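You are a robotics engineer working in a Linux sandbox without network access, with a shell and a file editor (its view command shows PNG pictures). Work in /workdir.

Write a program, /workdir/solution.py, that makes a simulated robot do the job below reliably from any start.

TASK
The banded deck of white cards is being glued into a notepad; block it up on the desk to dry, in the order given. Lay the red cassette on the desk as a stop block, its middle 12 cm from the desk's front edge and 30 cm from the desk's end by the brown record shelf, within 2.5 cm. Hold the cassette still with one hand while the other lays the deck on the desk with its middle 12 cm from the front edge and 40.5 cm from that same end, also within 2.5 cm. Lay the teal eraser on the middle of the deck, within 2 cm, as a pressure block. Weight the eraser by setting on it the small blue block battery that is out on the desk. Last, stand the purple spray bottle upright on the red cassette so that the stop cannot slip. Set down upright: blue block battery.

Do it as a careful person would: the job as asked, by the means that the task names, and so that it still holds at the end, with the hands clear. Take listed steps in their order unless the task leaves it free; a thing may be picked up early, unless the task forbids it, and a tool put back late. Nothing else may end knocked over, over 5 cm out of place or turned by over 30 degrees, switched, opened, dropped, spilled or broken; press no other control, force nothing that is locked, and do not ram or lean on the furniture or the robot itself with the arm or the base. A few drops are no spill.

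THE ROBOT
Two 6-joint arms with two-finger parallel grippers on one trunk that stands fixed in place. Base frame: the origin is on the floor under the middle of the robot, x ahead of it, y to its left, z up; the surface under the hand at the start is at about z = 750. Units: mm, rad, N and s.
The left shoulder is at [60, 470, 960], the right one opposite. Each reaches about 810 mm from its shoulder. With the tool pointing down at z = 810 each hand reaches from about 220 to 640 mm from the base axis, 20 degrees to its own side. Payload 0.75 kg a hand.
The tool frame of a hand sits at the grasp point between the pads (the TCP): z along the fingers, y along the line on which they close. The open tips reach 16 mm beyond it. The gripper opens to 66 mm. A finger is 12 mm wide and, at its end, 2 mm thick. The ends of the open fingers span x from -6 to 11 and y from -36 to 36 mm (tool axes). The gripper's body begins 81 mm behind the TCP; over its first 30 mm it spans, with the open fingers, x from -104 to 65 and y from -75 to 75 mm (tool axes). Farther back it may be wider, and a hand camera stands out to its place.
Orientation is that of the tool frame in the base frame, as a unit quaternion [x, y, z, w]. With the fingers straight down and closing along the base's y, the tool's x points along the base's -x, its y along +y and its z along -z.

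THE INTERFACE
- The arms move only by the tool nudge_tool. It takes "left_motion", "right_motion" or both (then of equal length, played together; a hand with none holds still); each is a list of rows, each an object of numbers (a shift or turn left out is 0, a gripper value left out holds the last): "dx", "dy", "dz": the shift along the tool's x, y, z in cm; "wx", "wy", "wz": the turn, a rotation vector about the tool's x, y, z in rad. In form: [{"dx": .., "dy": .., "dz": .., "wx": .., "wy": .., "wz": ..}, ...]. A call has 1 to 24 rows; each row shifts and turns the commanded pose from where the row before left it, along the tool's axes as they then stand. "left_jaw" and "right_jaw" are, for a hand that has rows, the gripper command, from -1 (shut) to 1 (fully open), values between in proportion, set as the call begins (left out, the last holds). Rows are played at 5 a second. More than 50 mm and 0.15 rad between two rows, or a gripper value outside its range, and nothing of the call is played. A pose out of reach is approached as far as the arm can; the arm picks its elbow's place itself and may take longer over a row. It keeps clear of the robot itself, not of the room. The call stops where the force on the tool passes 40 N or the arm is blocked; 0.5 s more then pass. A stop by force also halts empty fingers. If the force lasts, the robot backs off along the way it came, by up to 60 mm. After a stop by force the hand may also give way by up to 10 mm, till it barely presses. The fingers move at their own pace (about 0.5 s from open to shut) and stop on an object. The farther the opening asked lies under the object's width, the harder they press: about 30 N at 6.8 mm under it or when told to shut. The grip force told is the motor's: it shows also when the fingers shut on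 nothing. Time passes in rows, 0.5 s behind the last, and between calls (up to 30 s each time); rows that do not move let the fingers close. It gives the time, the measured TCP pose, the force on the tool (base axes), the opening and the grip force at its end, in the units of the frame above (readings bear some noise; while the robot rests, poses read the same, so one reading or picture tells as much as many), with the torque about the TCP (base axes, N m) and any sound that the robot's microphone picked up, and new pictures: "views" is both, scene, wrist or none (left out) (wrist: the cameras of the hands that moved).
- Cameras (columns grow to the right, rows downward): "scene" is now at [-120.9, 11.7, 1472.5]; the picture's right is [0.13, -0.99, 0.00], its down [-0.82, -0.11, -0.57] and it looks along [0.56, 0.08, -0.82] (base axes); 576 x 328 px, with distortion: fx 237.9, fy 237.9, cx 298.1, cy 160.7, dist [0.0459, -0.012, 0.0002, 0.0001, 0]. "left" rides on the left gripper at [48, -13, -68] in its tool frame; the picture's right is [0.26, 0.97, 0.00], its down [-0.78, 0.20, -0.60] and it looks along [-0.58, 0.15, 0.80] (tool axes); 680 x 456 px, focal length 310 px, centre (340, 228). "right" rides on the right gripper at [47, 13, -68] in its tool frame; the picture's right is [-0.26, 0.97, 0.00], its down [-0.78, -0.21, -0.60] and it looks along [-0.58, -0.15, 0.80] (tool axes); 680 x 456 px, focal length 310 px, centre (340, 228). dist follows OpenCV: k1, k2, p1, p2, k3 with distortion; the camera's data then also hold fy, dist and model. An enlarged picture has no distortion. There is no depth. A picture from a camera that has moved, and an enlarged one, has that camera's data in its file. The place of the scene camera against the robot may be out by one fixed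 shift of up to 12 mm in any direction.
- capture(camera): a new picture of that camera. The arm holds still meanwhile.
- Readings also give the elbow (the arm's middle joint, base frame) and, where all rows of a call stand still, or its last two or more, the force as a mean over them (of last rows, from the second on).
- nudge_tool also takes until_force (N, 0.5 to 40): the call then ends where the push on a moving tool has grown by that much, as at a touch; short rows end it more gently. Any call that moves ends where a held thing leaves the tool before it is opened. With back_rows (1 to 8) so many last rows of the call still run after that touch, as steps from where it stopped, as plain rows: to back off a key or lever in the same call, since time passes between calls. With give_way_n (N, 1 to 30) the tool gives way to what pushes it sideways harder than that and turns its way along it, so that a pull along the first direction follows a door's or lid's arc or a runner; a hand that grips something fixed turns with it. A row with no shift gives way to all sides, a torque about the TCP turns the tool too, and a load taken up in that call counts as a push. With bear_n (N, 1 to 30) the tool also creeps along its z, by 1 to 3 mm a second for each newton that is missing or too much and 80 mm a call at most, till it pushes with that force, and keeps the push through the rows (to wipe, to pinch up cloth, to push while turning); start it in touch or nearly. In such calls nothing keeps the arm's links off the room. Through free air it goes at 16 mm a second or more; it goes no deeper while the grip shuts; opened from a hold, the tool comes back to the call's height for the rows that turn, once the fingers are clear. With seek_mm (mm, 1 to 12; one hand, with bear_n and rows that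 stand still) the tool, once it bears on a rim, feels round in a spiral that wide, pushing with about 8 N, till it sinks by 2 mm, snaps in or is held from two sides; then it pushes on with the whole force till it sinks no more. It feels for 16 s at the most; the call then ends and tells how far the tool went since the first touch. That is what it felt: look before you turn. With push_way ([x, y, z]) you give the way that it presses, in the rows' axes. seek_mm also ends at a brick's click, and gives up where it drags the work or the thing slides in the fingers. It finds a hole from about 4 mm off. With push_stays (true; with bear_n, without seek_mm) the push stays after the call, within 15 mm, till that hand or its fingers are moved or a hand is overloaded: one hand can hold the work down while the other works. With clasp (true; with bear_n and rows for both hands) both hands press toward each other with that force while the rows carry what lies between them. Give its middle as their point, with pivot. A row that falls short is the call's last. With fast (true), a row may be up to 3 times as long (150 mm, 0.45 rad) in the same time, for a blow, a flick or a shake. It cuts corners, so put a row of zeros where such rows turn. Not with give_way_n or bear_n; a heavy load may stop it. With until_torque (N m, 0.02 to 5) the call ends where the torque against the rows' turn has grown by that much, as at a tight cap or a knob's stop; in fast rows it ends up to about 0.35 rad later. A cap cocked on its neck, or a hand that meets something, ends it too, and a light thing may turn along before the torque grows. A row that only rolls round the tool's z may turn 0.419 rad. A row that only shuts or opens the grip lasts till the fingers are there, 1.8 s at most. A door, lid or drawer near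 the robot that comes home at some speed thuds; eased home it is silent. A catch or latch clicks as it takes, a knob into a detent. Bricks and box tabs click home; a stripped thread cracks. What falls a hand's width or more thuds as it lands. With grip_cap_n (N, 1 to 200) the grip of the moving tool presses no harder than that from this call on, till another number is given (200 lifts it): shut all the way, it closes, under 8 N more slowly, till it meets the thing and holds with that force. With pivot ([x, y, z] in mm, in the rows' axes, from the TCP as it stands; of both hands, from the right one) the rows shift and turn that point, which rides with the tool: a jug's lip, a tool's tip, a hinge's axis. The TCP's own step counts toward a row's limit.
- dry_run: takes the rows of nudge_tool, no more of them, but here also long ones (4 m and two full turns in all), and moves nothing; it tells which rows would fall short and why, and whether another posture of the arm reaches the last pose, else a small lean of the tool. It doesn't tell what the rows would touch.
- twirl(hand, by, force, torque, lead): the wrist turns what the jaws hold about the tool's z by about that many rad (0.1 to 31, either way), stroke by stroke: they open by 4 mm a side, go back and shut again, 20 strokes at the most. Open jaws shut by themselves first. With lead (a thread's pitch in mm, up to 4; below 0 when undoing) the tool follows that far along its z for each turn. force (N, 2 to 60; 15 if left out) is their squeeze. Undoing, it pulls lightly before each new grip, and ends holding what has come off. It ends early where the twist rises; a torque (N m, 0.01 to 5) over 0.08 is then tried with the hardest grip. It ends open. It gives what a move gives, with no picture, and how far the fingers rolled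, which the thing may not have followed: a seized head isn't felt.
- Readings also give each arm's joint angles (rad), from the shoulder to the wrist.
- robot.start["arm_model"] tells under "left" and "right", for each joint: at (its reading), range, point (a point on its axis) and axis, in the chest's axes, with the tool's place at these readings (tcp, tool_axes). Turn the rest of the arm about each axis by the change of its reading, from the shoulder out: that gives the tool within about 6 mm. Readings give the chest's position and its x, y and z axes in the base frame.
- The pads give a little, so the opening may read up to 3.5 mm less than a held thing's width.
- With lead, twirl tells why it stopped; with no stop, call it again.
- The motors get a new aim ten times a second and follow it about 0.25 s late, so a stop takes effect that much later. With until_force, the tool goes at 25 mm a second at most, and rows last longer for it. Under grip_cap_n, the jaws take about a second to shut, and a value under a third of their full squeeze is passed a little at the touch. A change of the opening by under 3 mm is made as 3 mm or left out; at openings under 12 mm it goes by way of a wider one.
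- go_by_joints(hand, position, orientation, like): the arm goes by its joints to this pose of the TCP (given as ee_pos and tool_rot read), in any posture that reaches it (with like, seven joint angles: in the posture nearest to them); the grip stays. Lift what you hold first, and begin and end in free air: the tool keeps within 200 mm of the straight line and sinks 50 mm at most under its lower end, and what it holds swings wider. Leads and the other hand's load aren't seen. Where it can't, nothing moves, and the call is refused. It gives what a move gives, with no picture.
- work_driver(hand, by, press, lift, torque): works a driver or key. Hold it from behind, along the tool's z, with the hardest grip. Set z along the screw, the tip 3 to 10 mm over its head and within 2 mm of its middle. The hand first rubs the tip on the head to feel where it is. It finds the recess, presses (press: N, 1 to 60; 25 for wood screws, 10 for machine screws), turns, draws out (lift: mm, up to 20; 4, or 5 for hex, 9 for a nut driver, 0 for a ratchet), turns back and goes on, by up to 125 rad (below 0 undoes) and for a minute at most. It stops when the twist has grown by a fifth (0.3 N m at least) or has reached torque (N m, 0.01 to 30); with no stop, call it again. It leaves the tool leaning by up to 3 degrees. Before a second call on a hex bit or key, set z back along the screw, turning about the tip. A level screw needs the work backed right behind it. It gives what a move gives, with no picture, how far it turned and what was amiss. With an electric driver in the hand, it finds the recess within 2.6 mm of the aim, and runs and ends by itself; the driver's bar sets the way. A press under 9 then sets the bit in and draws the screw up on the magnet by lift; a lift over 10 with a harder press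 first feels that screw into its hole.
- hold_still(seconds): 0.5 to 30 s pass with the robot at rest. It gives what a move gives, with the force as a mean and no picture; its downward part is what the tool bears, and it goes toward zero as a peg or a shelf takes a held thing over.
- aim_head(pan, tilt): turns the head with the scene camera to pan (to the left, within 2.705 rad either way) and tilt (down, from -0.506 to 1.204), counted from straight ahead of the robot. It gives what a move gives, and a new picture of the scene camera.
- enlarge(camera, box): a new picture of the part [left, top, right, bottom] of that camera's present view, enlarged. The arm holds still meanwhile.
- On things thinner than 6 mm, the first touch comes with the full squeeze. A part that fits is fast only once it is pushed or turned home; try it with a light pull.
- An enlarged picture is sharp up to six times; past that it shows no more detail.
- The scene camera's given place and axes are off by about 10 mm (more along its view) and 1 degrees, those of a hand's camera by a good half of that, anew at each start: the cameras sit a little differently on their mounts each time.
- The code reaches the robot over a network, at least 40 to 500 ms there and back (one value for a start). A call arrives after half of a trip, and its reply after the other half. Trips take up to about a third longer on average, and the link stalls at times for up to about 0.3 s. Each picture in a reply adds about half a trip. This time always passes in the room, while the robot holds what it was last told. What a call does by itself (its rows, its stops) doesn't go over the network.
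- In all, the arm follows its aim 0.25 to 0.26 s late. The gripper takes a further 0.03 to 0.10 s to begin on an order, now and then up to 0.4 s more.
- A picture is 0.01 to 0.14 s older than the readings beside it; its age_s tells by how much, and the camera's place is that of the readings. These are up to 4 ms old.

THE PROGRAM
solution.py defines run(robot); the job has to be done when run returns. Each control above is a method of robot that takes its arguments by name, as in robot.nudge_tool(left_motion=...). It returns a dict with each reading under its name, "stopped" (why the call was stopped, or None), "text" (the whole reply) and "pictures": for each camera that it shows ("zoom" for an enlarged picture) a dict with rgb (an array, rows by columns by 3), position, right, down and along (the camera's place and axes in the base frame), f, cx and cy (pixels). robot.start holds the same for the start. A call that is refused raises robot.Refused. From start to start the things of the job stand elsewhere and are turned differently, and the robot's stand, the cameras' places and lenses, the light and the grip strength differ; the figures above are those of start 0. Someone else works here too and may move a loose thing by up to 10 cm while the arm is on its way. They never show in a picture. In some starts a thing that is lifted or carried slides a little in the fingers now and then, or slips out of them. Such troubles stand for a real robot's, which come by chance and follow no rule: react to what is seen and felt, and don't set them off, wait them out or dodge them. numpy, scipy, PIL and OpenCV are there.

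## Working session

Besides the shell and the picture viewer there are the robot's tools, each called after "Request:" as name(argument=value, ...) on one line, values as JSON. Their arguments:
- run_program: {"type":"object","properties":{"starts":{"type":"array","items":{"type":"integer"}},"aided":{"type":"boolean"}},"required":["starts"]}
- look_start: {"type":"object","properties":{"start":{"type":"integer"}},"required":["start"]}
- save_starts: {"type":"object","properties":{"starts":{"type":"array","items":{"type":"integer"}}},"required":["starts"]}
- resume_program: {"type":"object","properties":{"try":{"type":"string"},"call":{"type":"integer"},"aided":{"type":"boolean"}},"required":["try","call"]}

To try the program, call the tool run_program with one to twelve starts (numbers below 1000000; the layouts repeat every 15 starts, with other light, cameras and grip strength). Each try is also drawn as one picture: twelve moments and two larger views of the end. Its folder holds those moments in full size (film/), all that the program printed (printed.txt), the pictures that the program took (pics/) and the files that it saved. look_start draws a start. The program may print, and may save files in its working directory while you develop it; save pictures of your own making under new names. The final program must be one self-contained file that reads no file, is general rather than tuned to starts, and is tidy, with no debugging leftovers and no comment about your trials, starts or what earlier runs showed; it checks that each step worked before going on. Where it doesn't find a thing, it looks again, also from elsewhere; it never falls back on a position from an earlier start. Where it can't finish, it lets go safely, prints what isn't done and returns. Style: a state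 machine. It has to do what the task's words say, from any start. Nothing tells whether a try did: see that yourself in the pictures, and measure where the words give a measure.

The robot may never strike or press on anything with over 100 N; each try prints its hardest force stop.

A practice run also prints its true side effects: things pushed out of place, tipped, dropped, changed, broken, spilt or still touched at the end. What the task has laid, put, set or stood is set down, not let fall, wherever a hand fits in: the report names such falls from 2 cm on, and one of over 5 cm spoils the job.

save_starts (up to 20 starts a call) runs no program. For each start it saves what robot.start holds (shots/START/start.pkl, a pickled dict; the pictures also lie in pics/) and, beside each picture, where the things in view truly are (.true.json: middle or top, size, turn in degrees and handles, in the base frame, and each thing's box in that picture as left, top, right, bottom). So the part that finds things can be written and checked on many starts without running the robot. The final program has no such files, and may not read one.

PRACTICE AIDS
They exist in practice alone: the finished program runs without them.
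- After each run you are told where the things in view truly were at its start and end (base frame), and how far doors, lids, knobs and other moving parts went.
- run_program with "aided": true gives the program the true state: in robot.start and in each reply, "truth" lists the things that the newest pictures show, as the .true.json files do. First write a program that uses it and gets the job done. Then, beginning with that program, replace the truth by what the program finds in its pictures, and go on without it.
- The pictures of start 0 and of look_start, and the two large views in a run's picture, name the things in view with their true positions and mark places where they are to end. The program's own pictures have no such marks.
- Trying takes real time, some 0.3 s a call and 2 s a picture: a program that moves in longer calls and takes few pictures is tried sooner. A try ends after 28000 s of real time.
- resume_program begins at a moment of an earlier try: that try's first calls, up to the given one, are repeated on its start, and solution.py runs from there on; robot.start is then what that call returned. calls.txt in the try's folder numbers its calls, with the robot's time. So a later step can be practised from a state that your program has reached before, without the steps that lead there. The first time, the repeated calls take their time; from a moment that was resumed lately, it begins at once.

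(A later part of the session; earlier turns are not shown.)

View /workdir/view/w.png

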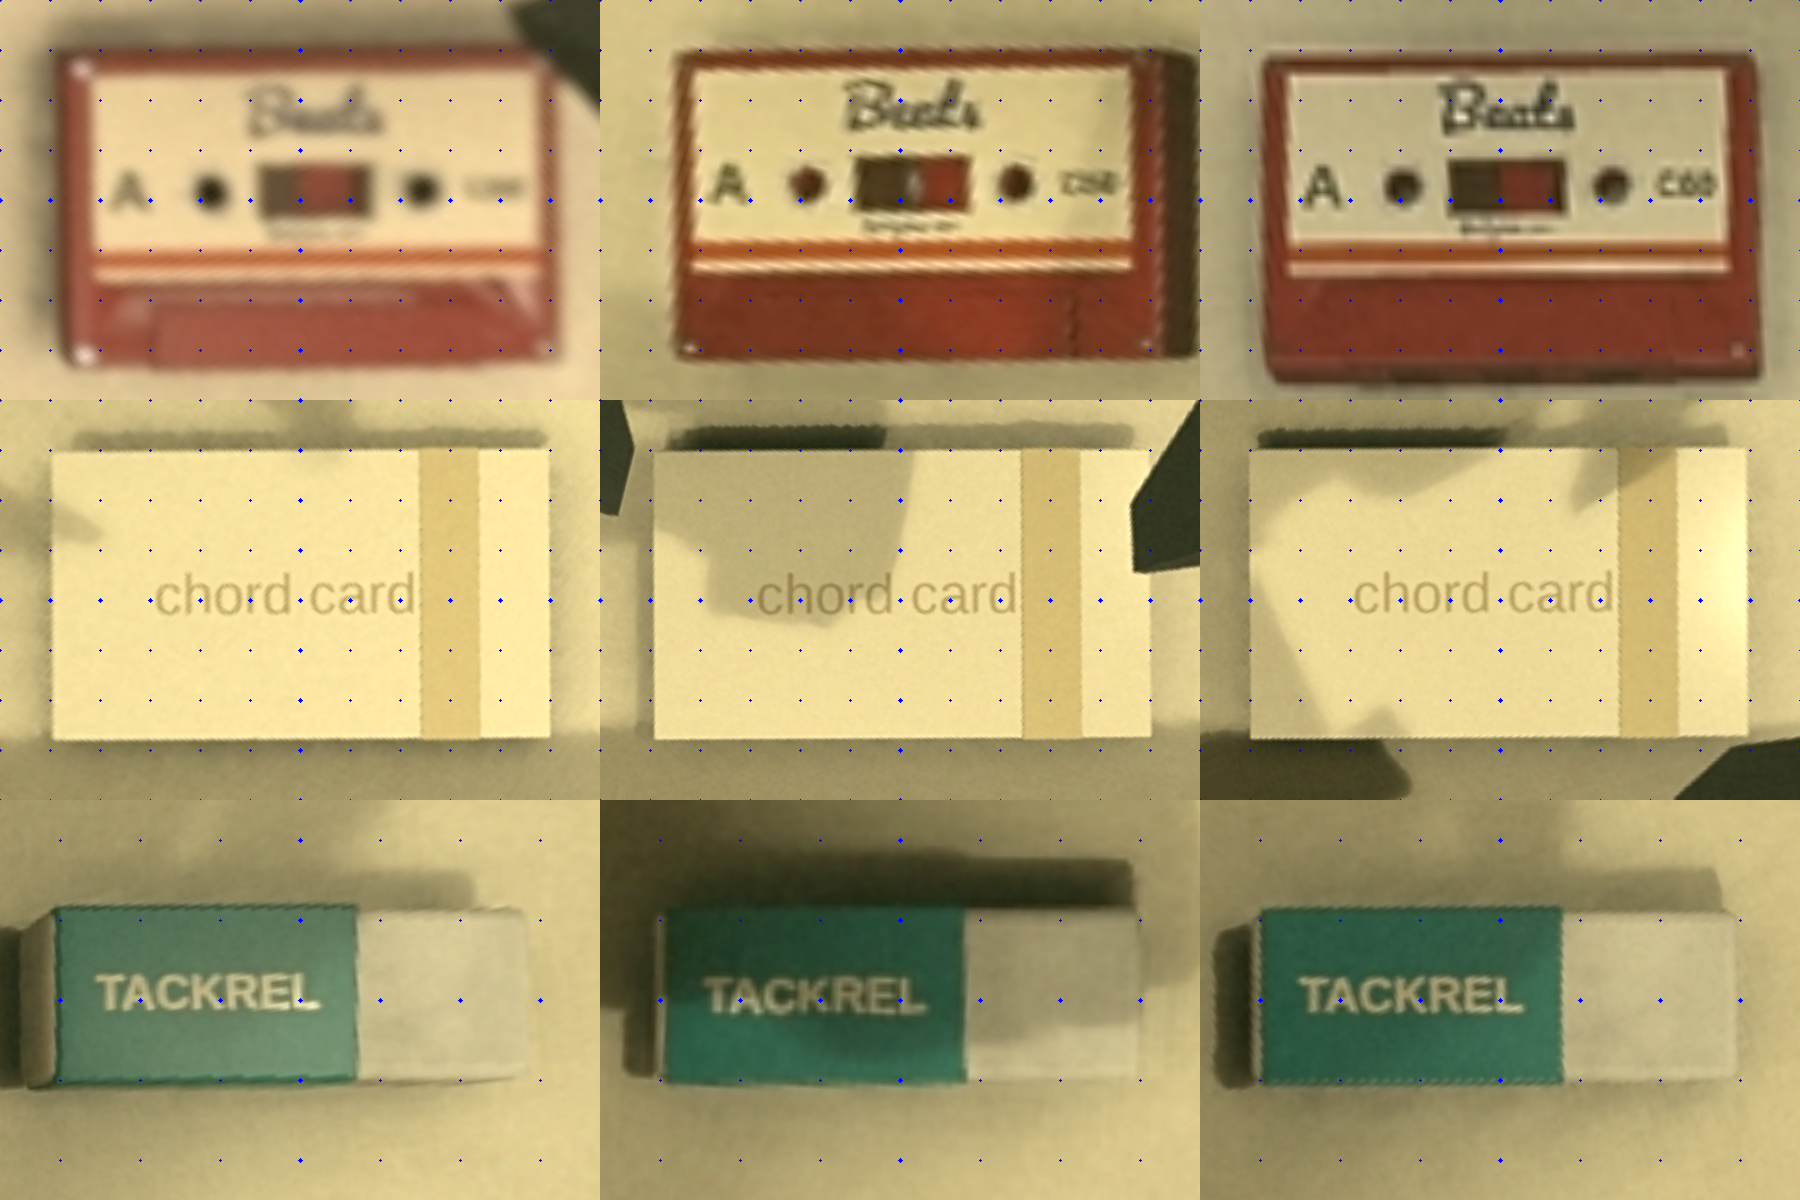

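```bash
cd /workdir && ls -la . src dev runs && cat src/00_head.py src/10_geometry.py
```

```text
.:
total 48
drwxr-xr-x  9 agent agent 4096 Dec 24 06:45 .
drwxr-xr-x 22 root  root  4096 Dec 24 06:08 ..
drwxr-xr-x  2 agent agent 4096 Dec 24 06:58 dev
drwxr-xr-x  2 agent agent 4096 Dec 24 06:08 pics
drwxr-xr-x  9 agent agent 4096 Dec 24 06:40 runs
drwxr-xr-x 22 agent agent 4096 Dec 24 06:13 shots
-rw-r--r--  1 agent agent 4936 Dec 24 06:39 solution.py
drwxr-xr-x  2 agent agent 4096 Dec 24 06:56 src
drwxr-xr-x  3 agent agent 4096 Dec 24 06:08 start0
drwxr-xr-x  2 agent agent 4096 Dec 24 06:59 view

dev:
total 161588
drwxr-xr-x 2 agent agent     4096 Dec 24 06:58 .
drwxr-xr-x 9 agent agent     4096 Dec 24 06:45 ..
-rw-r--r-- 1 agent agent    15943 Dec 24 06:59 _all.py
-rw-r--r-- 1 agent agent     5212 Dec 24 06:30 ba.py
-rw-r--r-- 1 agent agent 41228184 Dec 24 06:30 ba1.pkl
-rw-r--r-- 1 agent agent 41437110 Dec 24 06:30 ba13.pkl
-rw-r--r-- 1 agent agent 41542100 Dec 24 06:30 ba3.pkl
-rw-r--r-- 1 agent agent 41163968 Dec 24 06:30 ba4.pkl
-rw-r--r-- 1 agent agent     1855 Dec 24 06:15 base.py
-rw-r--r-- 1 agent agent    13538 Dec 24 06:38 fing.pkl
-rw-r--r-- 1 agent agent     3310 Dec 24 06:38 fing.py
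-rw-r--r-- 1 agent agent     1427 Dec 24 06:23 kin.py
-rw-r--r-- 1 agent agent     1533 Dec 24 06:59 load.py
-rw-r--r-- 1 agent agent      506 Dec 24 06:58 ref1.pkl
-rw-r--r-- 1 agent agent      506 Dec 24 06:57 ref13.pkl
-rw-r--r-- 1 agent agent      506 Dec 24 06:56 ref3.pkl
-rw-r--r-- 1 agent agent      506 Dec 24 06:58 ref4.pkl
-rw-r--r-- 1 agent agent     1301 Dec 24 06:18 util.py

runs:
total 36
drwxr-xr-x 9 agent agent 4096 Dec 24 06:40 .
drwxr-xr-x 9 agent agent 4096 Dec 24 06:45 ..
drwxr-xr-x 4 agent agent 4096 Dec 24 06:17 002_start0
drwxr-xr-x 4 agent agent 4096 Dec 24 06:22 003_start2
drwxr-xr-x 4 agent agent 4096 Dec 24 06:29 004_start1
drwxr-xr-x 4 agent agent 4096 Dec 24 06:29 004_start13
drwxr-xr-x 4 agent agent 4096 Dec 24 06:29 004_start3
drwxr-xr-x 4 agent agent 4096 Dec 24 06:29 004_start4
drwxr-xr-x 4 agent agent 4096 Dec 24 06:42 005_start13

src:
total 32
drwxr-xr-x 2 agent agent 4096 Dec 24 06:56 .
drwxr-xr-x 9 agent agent 4096 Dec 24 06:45 ..
-rw-r--r-- 1 agent agent  482 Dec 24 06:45 00_head.py
-rw-r--r-- 1 agent agent 5622 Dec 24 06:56 10_geometry.py
-rw-r--r-- 1 agent agent 9839 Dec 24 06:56 20_view.py
"""Blocks up a glued deck of cards on the desk: stop block, deck, pressure block and weights.

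Units are mm, rad and N. Poses are 4 x 4 matrices in the robot's base frame.
"""
import itertools
import math
from dataclasses import dataclass, field, replace

import cv2
import numpy as np
from scipy.optimize import least_squares
from scipy.spatial.transform import Rotation


class Setback(Exception):
    """A step did not work out; the job looks at the desk again and retries."""


# ---------------------------------------------------------------- geometry

X, Y, Z = 0, 1, 2


def turn(axis, angle):
    """Pose (or stack of poses) that turns about a coordinate axis."""
    angle = np.asarray(angle, float)
    pose = np.tile(np.eye(4), angle.shape + (1, 1))
    a, b = (axis + 1) % 3, (axis + 2) % 3
    pose[..., a, a] = pose[..., b, b] = np.cos(angle)
    pose[..., b, a] = np.sin(angle)
    pose[..., a, b] = -np.sin(angle)
    return pose


def shift(x=0.0, y=0.0, z=0.0):
    """Pose (or stack of poses) that only shifts."""
    offset = np.stack(np.broadcast_arrays(x, y, z), -1)
    pose = np.tile(np.eye(4), offset.shape[:-1] + (1, 1))
    pose[..., :3, 3] = offset
    return pose


def twist(step):
    """Pose from a shift and a rotation vector, six numbers in all."""
    pose = shift(*step[:3])
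    pose[:3, :3] = Rotation.from_rotvec(step[3:]).as_matrix()
    return pose


def between(start, end):
    """The six numbers that lead from one pose to another, along the first one's axes."""
    step = np.linalg.solve(start, end)
    return np.r_[step[:3, 3], Rotation.from_matrix(step[:3, :3]).as_rotvec()]


def apply(pose, points):
    """Points carried by a pose (or by each of a stack of poses)."""
    return np.asarray(points, float) @ np.swapaxes(pose[..., :3, :3], -1, -2) + pose[..., None, :3, 3]


def yaw_of(pose):
    return math.atan2(pose[1, 0], pose[0, 0])


def wrap(angle, period=2 * math.pi):
    return (angle + period / 2) % period - period / 2


def unit(vectors):
    return vectors / np.maximum(np.linalg.norm(vectors, axis=-1, keepdims=True), 1e-9)


def block(xs, ys, zs):
    """Corner points of a block."""
    return np.array(list(itertools.product(xs, ys, zs)), float)


# ---------------------------------------------------------------- arm kinematics

DESK_HEIGHT = 750.0
HANDS = ("left", "right")
UPPER_ARM = (60.0, 0.0, 300.0)
FOREARM = 300.0
WRIST_TO_TOOL = 199.7
OPENING = 66.0
TIP = np.array([3.3, 0.0, 15.5])  # middle of the line on which the fingertips meet, tool frame


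class Linkage:
    """One arm's links, and how its true joint angles and camera differ from the readings."""

    # joint offsets, sag of shoulder and elbow, camera shift, camera turn
    ERROR_SPREAD = np.r_[np.radians([2, 1.5, 2, 5, 3, 3, 0.6, 0.6]), 8, 8, 12, np.radians([0.7] * 3)]

    def __init__(self, hand, start):
        self.side = 1 if hand == "left" else -1
        self.shoulder = np.add(start["arm_model"][hand]["point"][1], start["chest position"])
        tool = self.frames(joints_in(start, hand))[2]
        self.drawn_mount = np.linalg.solve(tool, camera_pose_in(start["pictures"][hand]))
        self.error = np.zeros(len(self.ERROR_SPREAD))

    def frames(self, q):
        """Poses of elbow, wrist and tool at these joint angles."""
        q = np.moveaxis(np.asarray(q, float), -1, 0)
        elbow = shift(*self.shoulder) @ turn(Z, -self.side * q[0]) @ turn(Y, q[1]) @ shift(*UPPER_ARM)
        wrist = elbow @ turn(Y, q[2]) @ shift(z=FOREARM)
        tool = wrist @ turn(Z, -self.side * q[3]) @ turn(Y, q[4]) @ turn(Z, -self.side * q[5])
        return elbow, wrist, tool @ shift(z=WRIST_TO_TOOL)

    def solve(self, tool):
        """Joint angles for a tool pose, elbow up; NaN where it is out of reach."""
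        wrist = tool[..., :3, 3] - WRIST_TO_TOOL * tool[..., :3, Z] - self.shoulder
        x, y, z = np.moveaxis(wrist, -1, 0)
        upper, crank = np.linalg.norm(UPPER_ARM), math.atan2(UPPER_ARM[0], UPPER_ARM[2])
        with np.errstate(invalid="ignore"):
            bend = np.arccos((x * x + y * y + z * z - upper ** 2 - FOREARM ** 2) / (2 * upper * FOREARM))
            azimuth = np.arctan2(y, x)
            lift = np.arctan2(np.hypot(x, y), z) - crank
            lift -= np.arctan2(FOREARM * np.sin(bend), upper + FOREARM * np.cos(bend))
            rest = turn(Y, -lift - bend - crank) @ turn(Z, -azimuth) @ tool
            return np.stack([-self.side * azimuth, lift, bend + crank,
                             -self.side * np.arctan2(rest[..., 1, 2], rest[..., 0, 2]),
                             np.arccos(np.clip(rest[..., 2, 2], -1, 1)),
                             -self.side * np.arctan2(rest[..., 2, 1], -rest[..., 2, 0])], -1)

    def deviation(self, q):
        """True joint angles less the motors' ones."""
        forearm = np.sin(q[..., 1] + q[..., 2])
        deviation = np.zeros_like(q) + self.error[:6]
        deviation[..., 1] += self.error[6] * (np.sin(q[..., 1] + 0.2) + forearm) * 0.6
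        deviation[..., 2] += self.error[7] * forearm
        return deviation

    def true_tool(self, q):
        return self.frames(q + self.deviation(q))[2]

    def motor_angles(self, tool):
        q = self.solve(tool)
        return q - self.deviation(q)

    def mount(self):
        """The camera's pose in the tool frame."""
        return self.drawn_mount @ twist(self.error[8:])

    def camera(self, q):
        return self.true_tool(q) @ self.mount()


class Head:
    """How the scene camera's true pose differs from the one that comes with its pictures."""

    ERROR_SPREAD = np.r_[10, 10, 14, np.radians([1.2] * 3)]

    def __init__(self):
        self.error = np.zeros(len(self.ERROR_SPREAD))

    def camera(self, given):
        return given @ twist(self.error)


def joints_in(reply, hand):
    return np.delete(np.array(reply[hand + "_joint angles"], float), 2)


def camera_pose_in(picture):
    pose = shift(*picture["position"])
    axes = np.column_stack([picture[axis] for axis in ("right", "down", "along")])
    pose[:3, :3] = Rotation.from_matrix(axes).as_matrix()
    return pose
```

```bash
cd /workdir && cat src/20_view.py && cat dev/load.py && cat dev/base.py && cat solution.py
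```

```text
# ---------------------------------------------------------------- pictures

# Colour cues: weights on the white-balanced channels, and the least step that counts as an edge.
CUES = {
    "light": ((1 / 3, 1 / 3, 1 / 3), 0.025),
    "dark": ((-1 / 3, -1 / 3, -1 / 3), 0.25),
    "label": ((0.0, 1.0, 0.0), 0.25),
    "tan": ((0.5, 0.5, -1.0), 0.03),
    "red": ((1.0, -1.0, 0.0), 0.06),
    "teal": ((-1.0, 0.7, 0.3), 0.06),
    "blue": ((-0.7, -0.3, 1.0), 0.05),
    "purple": ((0.2, -1.0, 0.8), 0.05),
    "orange": ((1.0, 0.0, -1.0), 0.1),
}

# Outline of a finger in the tool frame: x, y outward from its pad, z.
FINGER_END = np.array([[8.2, 0, 14.7], [-1.5, 0, 14.7], [8.2, 2.4, 14.7], [-1.5, 2.4, 14.7]])
FINGER_SLOPE = np.array([[0.206, 0.096, -1], [-0.351, 0.096, -1], [0.206, 0.426, -1], [-0.351, 0.426, -1]])
FINGER_ROOT = np.array([[24, 7, -58], [-27, 7, -58], [24, 30, -58], [-27, 30, -58]])
PAD_INSET = 0.3


def finger_points(points, side, gap):
    """Points of the finger on one side (1 or -1) of the tool, at this opening."""
    return (points + [0, gap / 2 - PAD_INSET, 0]) * [1, side, 1]


class View:
    """A picture with the camera that took it."""

    def __init__(self, picture, mounting, reading, gap=None):
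        self.rgb = picture["rgb"]
        self.focal = picture["f"]
        self.centre = np.array([picture["cx"], picture["cy"]]) - 0.5
        self.mounting, self.reading, self.gap = mounting, reading, gap
        self.update()
        pixels = self.rgb[::4, ::4].reshape(-1, 3).astype(float)
        level = pixels.sum(1)
        white = np.median(pixels[(level >= np.percentile(level, 75)) & (level <= np.percentile(level, 95))], 0)
        self.balanced = (self.rgb / white).astype(np.float32)

    def update(self):
        """Takes up the present calibration."""
        self.pose = self.mounting.camera(self.reading)
        self.position = self.pose[:3, 3]
        self.hidden = np.zeros(self.rgb.shape[:2], np.uint8)
        if self.gap is not None:
            tool = self.mounting.true_tool(self.reading)
            for side, piece in itertools.product((1, -1), self.finger_pieces()):
                outline = self.project(apply(tool, finger_points(piece, side, self.gap)))
                cv2.fillConvexPoly(self.hidden, cv2.convexHull(outline.round().astype(np.int32)), 1)
            self.hidden = cv2.dilate(self.hidden, np.ones((7, 7)))

    @staticmethod
    def finger_pieces():
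        knuckle = FINGER_END + 45 * FINGER_SLOPE
        return np.r_[FINGER_END, knuckle], np.r_[knuckle, FINGER_ROOT]

    def depth(self, points):
        return (points - self.position) @ self.pose[:3, Z]

    def project(self, points):
        local = (points - self.position) @ self.pose[:3, :3]
        return local[..., :2] / np.maximum(local[..., 2:], 5.0) * self.focal + self.centre

    def bearings(self, pixels):
        """Unit rays through pixels, in the camera's axes."""
        return unit(np.c_[(np.atleast_2d(pixels) - self.centre) / self.focal, np.ones(len(np.atleast_2d(pixels)))])

    def on_plane(self, pixels, height):
        """Where the rays through pixels meet a level plane."""
        rays = self.bearings(pixels) @ self.pose[:3, :3].T
        return self.position + rays * ((height - self.position[Z]) / np.minimum(rays[:, Z:], -0.02))

    def shows(self, pixels):
        """Which pixels lie in the picture and are not behind the fingers."""
        rows, columns = self.hidden.shape
        u, v = np.moveaxis(np.round(pixels).astype(int), -1, 0)
        inside = (u > 1) & (v > 1) & (u < columns - 2) & (v < rows - 2)
        return inside & (self.hidden[np.clip(v, 0, rows - 1), np.clip(u, 0, columns - 1)] == 0)


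def sample(image, pixels):
    """Interpolated values of an image at a 2-D array of pixel positions."""
    return cv2.remap(image, pixels.astype(np.float32), None, cv2.INTER_LINEAR, borderMode=cv2.BORDER_REPLICATE)


# ---------------------------------------------------------------- calibration


def fingertip_edges(views):
    """Measures the open fingers' outline in a hand's pictures.

    Returns the edges of the finger model (tool frame) and a pixel seen on each.
    """
    view, linkage = views[0], views[0].mounting
    shade = np.sort([v.balanced.mean(2) for v in views], 0)[-2]
    labels = cv2.connectedComponents((shade < 0.45).astype(np.uint8))[1]
    corners, edges, outward = [], [], []
    for side in (-1, 1):
        root = labels[-150:, :120] if side < 0 else labels[-150:, -120:]
        rows, columns = np.nonzero(labels == np.bincount(root[root > 0], minlength=2).argmax())
        tip = np.argmin(side * 0.7 * columns + 0.7 * rows)
        corners.append((columns[tip], rows[tip]))
        end, back = (finger_points(FINGER_END + length * FINGER_SLOPE, side, OPENING) for length in (0, 22))
        for a, b in ((end[2], back[2]), (end[0], end[1]), (end[1], back[1])):
            edges += [(a + t * (b - a), a + (t + 0.01) * (b - a)) for t in np.linspace(0.2, 0.8, 7)]
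    edges = np.array(edges)
    tips = np.array([finger_points(FINGER_END, side, OPENING)[0] for side in (-1, 1)])

    def seen_from(offset, points):
        local = apply(np.linalg.inv(linkage.drawn_mount @ shift(*offset)), points)
        return local[..., :2] / local[..., 2:] * view.focal + view.centre

    offset = least_squares(lambda x: (seen_from(x, tips) - corners).ravel(), np.zeros(3)).x
    expected = seen_from(offset, edges)
    normals = unit(expected[:, 1] - expected[:, 0]) @ [[0, 1], [-1, 0]]
    steps = np.arange(-9, 9.01, 0.25)
    slope = np.diff(sample(shade, expected[:, :1] + steps[:, None] * normals[:, None]), axis=1) ** 4
    found = slope @ (steps[1:] + steps[:-1]) / 2 / (slope.sum(1) + 1e-12)
    return edges, expected[:, 0] + found[:, None] * normals


def matched_rays(views):
    """Finds the same spots in pairs of pictures. Returns the pictures' indices and the two bearings."""
    sift = cv2.SIFT_create(contrastThreshold=0.012, enable_precise_upscale=True)
    features = []
    for view in views:
        free = cv2.erode(1 - view.hidden, np.ones((11, 11)))
        spots, looks = sift.detectAndCompute(cv2.cvtColor(view.rgb, cv2.COLOR_RGB2GRAY), free)
        looks = np.ones((0, 128)) if looks is None else np.sqrt(looks / looks.sum(1, keepdims=True))
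        features.append((view.bearings(np.reshape([spot.pt for spot in spots], (-1, 2))), looks))
    indices, bearings = [], []
    for a, b in itertools.combinations(range(len(views)), 2):
        likeness = features[a][1] @ features[b][1].T
        if min(likeness.shape) < 8 or np.linalg.norm(views[a].position - views[b].position) < 25:
            continue
        best = likeness.argmax(1)
        second, first = np.sqrt(np.maximum(1 - np.partition(likeness, -2, 1)[:, -2:], 0)).T
        good = np.nonzero((likeness.argmax(0)[best] == np.arange(len(best))) & (first < 0.78 * second))[0]
        indices += [(a, b)] * len(good)
        bearings += zip(features[a][0][good], features[b][0][best[good]])
    return np.reshape(indices, (-1, 2)), np.reshape(bearings, (-1, 2, 3))


def calibrate(views):
    """Finds the errors of arms and cameras: rays to the same spot must meet, and the fingers lie where seen.

    Returns the number of matches that agree, for each mounting.
    """
    mountings = list(dict.fromkeys(view.mounting for view in views))
    spread = np.concatenate([m.ERROR_SPREAD for m in mountings])
    splits = np.cumsum([len(m.ERROR_SPREAD) for m in mountings])[:-1]
    hands = [[v for v in views if v.mounting is m] for m in mountings if isinstance(m, Linkage)]
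    fingers = [(own[0], *fingertip_edges(own)) for own in hands]

    def adopt(x):
        for mounting, error in zip(mountings, np.split(x * spread, splits)):
            mounting.error = error

    def finger_misfit():
        misfit = []
        for view, edges, pixels in fingers:
            local = apply(np.linalg.inv(view.mounting.mount()), edges)
            misfit.append((unit(np.cross(local[:, 0], local[:, 1])) * view.bearings(pixels)).sum(1) * view.focal)
        return np.concatenate(misfit)

    def meet(indices, bearings):
        """By how many pixels the rays miss each other, and where they meet."""
        poses = np.array([view.mounting.camera(view.reading) for view in views])[indices]
        a, b = np.einsum("nkij,nkj->kni", poses[..., :3, :3], bearings)
        base = poses[:, 1, :3, 3] - poses[:, 0, :3, 3]
        across, normal_a, normal_b = np.cross(a, b), np.cross(base, a), np.cross(base, b)
        miss = (base * across).sum(1) / np.sqrt((normal_a ** 2 + normal_b ** 2).sum(1) + 1e-9)
        distance = (normal_b * across).sum(1) / ((across ** 2).sum(1) + 1e-9)
        return miss * views[-1].focal, poses[:, 0, :3, 3] + a * distance[:, None]

    def soften(misfit, scale):
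        return np.sign(misfit) * np.sqrt(np.log1p((misfit / scale) ** 2))

    def solve(misfit, x):
        def residuals(x):
            adopt(x)
            return np.r_[misfit(), soften(finger_misfit(), 2.0) * 3, x]
        x = least_squares(residuals, x, max_nfev=15).x
        adopt(x)
        for view in views:
            view.update()
        return x

    x = solve(finger_misfit, np.zeros(len(spread)))
    indices, bearings = matched_rays(views)
    pairs = indices @ [len(views), 1]
    for scale in (12.0, 4.0, 1.5, 0.7):
        miss, spots = meet(indices, bearings)
        keep = (np.abs(miss) < 3 * scale) & (np.abs(spots[:, Z] - DESK_HEIGHT - 40) < 70 + 12 * scale)
        weight = np.minimum(1.0, 15 / np.bincount(pairs[keep], minlength=len(views) ** 2)[pairs[keep]]) ** 0.5
        x = solve(lambda: weight * soften(meet(indices[keep], bearings[keep])[0], scale), x)
    agreeing = indices[np.abs(meet(indices, bearings)[0]) < 1.0].ravel()
    return {m: sum(views[i].mounting is m for i in agreeing) for m in mountings}


import sys,glob,pickle,time; sys.path.insert(0,'/workdir/dev')
exec(compile(''.join(open(f).read() for f in sorted(glob.glob('/workdir/src/*.py'))),'/workdir/dev/_all.py','exec'))
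open('/workdir/dev/_all.py','w').write(''.join(open(f).read() for f in sorted(glob.glob('/workdir/src/*.py'))))
np.set_printoptions(suppress=True,linewidth=200)
def old_views(s):
    L=pickle.load(open(f'/workdir/runs/004_start{s}/log.pkl','rb')); K={h:Linkage(h,L[0][1]) for h in HANDS}; K['zoom']=Head(); V=[]
    for tag,r in L:
        if tag.startswith('v ') or tag in('start','zoom'):
            for c,p in r['pictures'].items():
                if c=='scene': continue
                v=View(p,K[c],camera_pose_in(p)) if c=='zoom' else View(p,K[c],joints_in(r,c),66.)
                v.c=c; v.tag=tag; v.truth=r.get('truth'); V.append(v)
    return K,V,L
def calibrated(s):
    K,V,L=old_views(s); ref=pickle.load(open(f'/workdir/dev/ref{s}.pkl','rb'))
    for c in K: K[c].error=ref[c]
    for v in V: v.update()
    T={}
    for tag,r in L[:4]:
        for t in r.get('truth',[]):
            if 'centre' in t and (t['name'] not in T or t['centre'][0]<T[t['name']]['centre'][0]): T[t['name']]=t
    return K,V,T
def tpose(t): return shift(*t['centre'][:2],750)@turn(Z,np.radians(t['yaw']))
def grid(ims,n,size=None):
    size=size or ims[0].shape[1::-1]
    ims=[cv2.resize(i,size,interpolation=cv2.INTER_AREA) for i in ims]
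    while len(ims)%n: ims.append(ims[0]*0)
    return np.vstack([np.hstack(ims[i:i+n]) for i in range(0,len(ims),n)])
import pickle, math, numpy as np
from scipy.spatial.transform import Rotation as Rot
LOG=[]
def rec(tag,r):
    LOG.append((tag,r)); return r
def dump():
    pickle.dump(LOG,open('log.pkl','wb'))
def Rz(a): return Rot.from_euler('z',a,degrees=True).as_matrix()
def Ry(a): return Rot.from_euler('y',a,degrees=True).as_matrix()
def Rx(a): return Rot.from_euler('x',a,degrees=True).as_matrix()
DOWN=np.diag([-1.,1,-1])
class Arm:
    def __init__(s,robot,side):
        s.robot=robot; s.side=side; s.read(robot.start); s.cp=s.p.copy(); s.cR=s.R.copy()
    def read(s,r):
        s.p=np.array(r[s.side+'_ee_pos'],float); s.R=Rot.from_quat(r[s.side+'_tool_rot']).as_matrix(); s.r=r
    def rows(s,p,R,step=35,turn=.12,n=None):
        d=np.array(p,float)-s.cp; w=Rot.from_matrix(s.cR.T@R).as_rotvec()
        n=n or max(1,math.ceil(np.linalg.norm(d)/step),math.ceil(np.linalg.norm(w)/turn))
        out=[]
        for i in range(n):
            t=s.cR.T@d/n/10
            out.append(dict(dx=t[0],dy=t[1],dz=t[2],wx=w[0]/n,wy=w[1]/n,wz=w[2]/n))
            s.cR=s.cR@Rot.from_rotvec(w/n).as_matrix()
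        s.cp=np.array(p,float)
        return [{k:float(v) for k,v in o.items()} for o in out]
    def go(s,p,R=None,tag='',rest=1,step=35,**kw):
        R=s.cR if R is None else R
        rows=s.rows(p,R,step)+[{}]*rest
        while len(rows)>24:
            s.robot.nudge_tool(**{s.side+'_motion':rows[:24]}); rows=rows[24:]
        if 'jaw' in kw: kw[s.side+'_jaw']=kw.pop('jaw')
        r=s.robot.nudge_tool(**{s.side+'_motion':rows},**kw)
        s.read(r); r['cmd']=(s.side,s.cp.copy(),s.cR.copy()); rec(tag,r)
        e=np.degrees(Rot.from_matrix(s.R@s.cR.T).as_rotvec())
        print(tag,s.side,'t',r['t'],'cmd',s.cp.round(1),'err',(s.p-s.cp).round(1),e.round(2),'F',r[s.side+'_ft_force'],'gap',r[s.side+'_finger_gap'],r['stopped'])
        return r
import numpy as np
from scipy.spatial.transform import Rotation as Rot
def rz(a):
    a=np.asarray(a,float); c,s,o=np.cos(a),np.sin(a),np.zeros_like(a)
    return np.stack([c,-s,o,s,c,o,o,o,o+1],-1).reshape(a.shape+(3,3))
def ry(a):
    a=np.asarray(a,float); c,s,o=np.cos(a),np.sin(a),np.zeros_like(a)
    return np.stack([c,o,s,o,o+1,o,-s,o,c],-1).reshape(a.shape+(3,3))
def rx(a):
    a=np.asarray(a,float); c,s,o=np.cos(a),np.sin(a),np.zeros_like(a)
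    return np.stack([o+1,o,o,o,c,-s,o,s,c],-1).reshape(a.shape+(3,3))
UP=np.array([60.,0,300]); FORE=300.; HAND=199.7
def fk(sg,q):
    q=np.asarray(q,float); S=np.array([60,470*sg,960.])
    A=rz(-sg*q[...,0]); e=S+A@ry(q[...,1])@UP
    B=A@ry(q[...,1]+q[...,2]); w=e+FORE*B[...,2]
    R=B@rz(-sg*q[...,3])@ry(q[...,4])@rz(-sg*q[...,5])
    return w+HAND*R[...,2],R,e,w
def ik(sg,p,R):
    S=np.array([60,470*sg,960.]); w=p-HAND*R[...,2]-S
    az=np.arctan2(w[...,1],w[...,0]); r=np.hypot(w[...,0],w[...,1]); d=np.linalg.norm(w,axis=-1); U=np.linalg.norm(UP); off=np.arctan2(60,300)
    with np.errstate(invalid='ignore'):
        bend=np.arccos((d*d-U*U-FORE**2)/(2*U*FORE))
    q2=np.arctan2(r,w[...,2])-np.arctan2(FORE*np.sin(bend),U+FORE*np.cos(bend))-off
    q3=bend+off
    M=np.swapaxes(rz(az)@ry(q2+q3),-1,-2)@R
    return np.stack([-sg*az,q2,q3,-sg*np.arctan2(M[...,1,2],M[...,0,2]),np.arccos(np.clip(M[...,2,2],-1,1)),-sg*np.arctan2(M[...,2,1],-M[...,2,0])],-1)
import pickle, math, numpy as np
from scipy.spatial.transform import Rotation as Rot
LOG=[]
def rec(tag,r):
    LOG.append((tag,r)); return r
def dump():
    pickle.dump(LOG,open('log.pkl','wb'))
def Rz(a): return Rot.from_euler('z',a,degrees=True).as_matrix()
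def Ry(a): return Rot.from_euler('y',a,degrees=True).as_matrix()
def Rx(a): return Rot.from_euler('x',a,degrees=True).as_matrix()
DOWN=np.diag([-1.,1,-1])
class Arm:
    def __init__(s,robot,side):
        s.robot=robot; s.side=side; s.read(robot.start); s.cp=s.p.copy(); s.cR=s.R.copy()
    def read(s,r):
        s.p=np.array(r[s.side+'_ee_pos'],float); s.R=Rot.from_quat(r[s.side+'_tool_rot']).as_matrix(); s.r=r
    def rows(s,p,R,step=35,turn=.12,n=None):
        d=np.array(p,float)-s.cp; w=Rot.from_matrix(s.cR.T@R).as_rotvec()
        n=n or max(1,math.ceil(np.linalg.norm(d)/step),math.ceil(np.linalg.norm(w)/turn))
        out=[]
        for i in range(n):
            t=s.cR.T@d/n/10
            out.append(dict(dx=t[0],dy=t[1],dz=t[2],wx=w[0]/n,wy=w[1]/n,wz=w[2]/n))
            s.cR=s.cR@Rot.from_rotvec(w/n).as_matrix()
        s.cp=np.array(p,float)
        return [{k:float(v) for k,v in o.items()} for o in out]
    def go(s,p,R=None,tag='',rest=1,step=35,**kw):
        R=s.cR if R is None else R
        rows=s.rows(p,R,step)+[{}]*rest
        while len(rows)>24:
            s.robot.nudge_tool(**{s.side+'_motion':rows[:24]}); rows=rows[24:]
        if 'jaw' in kw: kw[s.side+'_jaw']=kw.pop('jaw')
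        r=s.robot.nudge_tool(**{s.side+'_motion':rows},**kw)
        s.read(r); r['cmd']=(s.side,s.cp.copy(),s.cR.copy()); rec(tag,r)
        e=np.degrees(Rot.from_matrix(s.R@s.cR.T).as_rotvec())
        print(tag,s.side,'t',r['t'],'cmd',s.cp.round(1),'err',(s.p-s.cp).round(1),e.round(2),'F',r[s.side+'_ft_force'],'gap',r[s.side+'_finger_gap'],r['stopped'])
        return r
def run(robot):
    import sys; sys.stdout=open('dbg.txt','w'); np.set_printoptions(suppress=True,linewidth=200)
    A=Arm(robot,'right'); sg=-1
    A.go([400,-330,900],DOWN); A.go([400,-330,800],DOWN,rest=3)
    def q(r): return np.delete(r['right_joint angles'],2)
    qc=ik(sg,A.cp,A.cR); q0=qc.copy()
    def step(dq,rest=1):
        nonlocal qc
        qc=qc+dq; p,R,_,_=fk(sg,qc)
        r=robot.nudge_tool(right_motion=A.rows(p,R)+[{}]*rest); A.read(r)
        print('%.1f'%r['t'],'cmd',((qc-q0)*1000).round(0),'lag',((qc-q(r))*1000).round(0),r['right_ft_force'])
    for k in range(3):
        r=robot.hold_still(seconds=2); print('hold',((qc-q(r))*1000).round(0))
    for s,n in((1,4),(-1,10),(1,10)):
        for k in range(n): step(np.ones(6)*.004*s)
        for k in range(2):
            r=robot.hold_still(seconds=3); print('hold',((qc-q(r))*1000).round(0))
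    for s in(-1,1):
        step(np.ones(6)*.04*s,0)
        for k in range(3): step(np.zeros(6),0)
    A.go([400,-330,790],DOWN,rest=3)
    for k in range(12): A.go(A.cp-[0,0,4],None,'down')
    A.go([400,-330,790],DOWN,rest=3)
    r=robot.nudge_tool(right_motion=[{}]*10,bear_n=6,push_stays=True); print(r['text'][:900])
    r=robot.hold_still(seconds=3); print(r['right_ee_pos'],r['right_ft_force'])
    r=robot.nudge_tool(right_motion=[{'dz':-3}]+[{}]*3); print(r['right_ee_pos'],r['right_ft_force'])
    r=robot.nudge_tool(right_motion=[{'dz':.5}]*10,until_force=5); print(r['right_ee_pos'],r['right_ft_force'],r['stopped'])
    r=robot.nudge_tool(right_motion=[{'dz':-3}]+[{}]*3); print(r['right_ee_pos'],r['right_ft_force'])
    sys.stdout.close(); sys.stdout=sys.__stdout__
```

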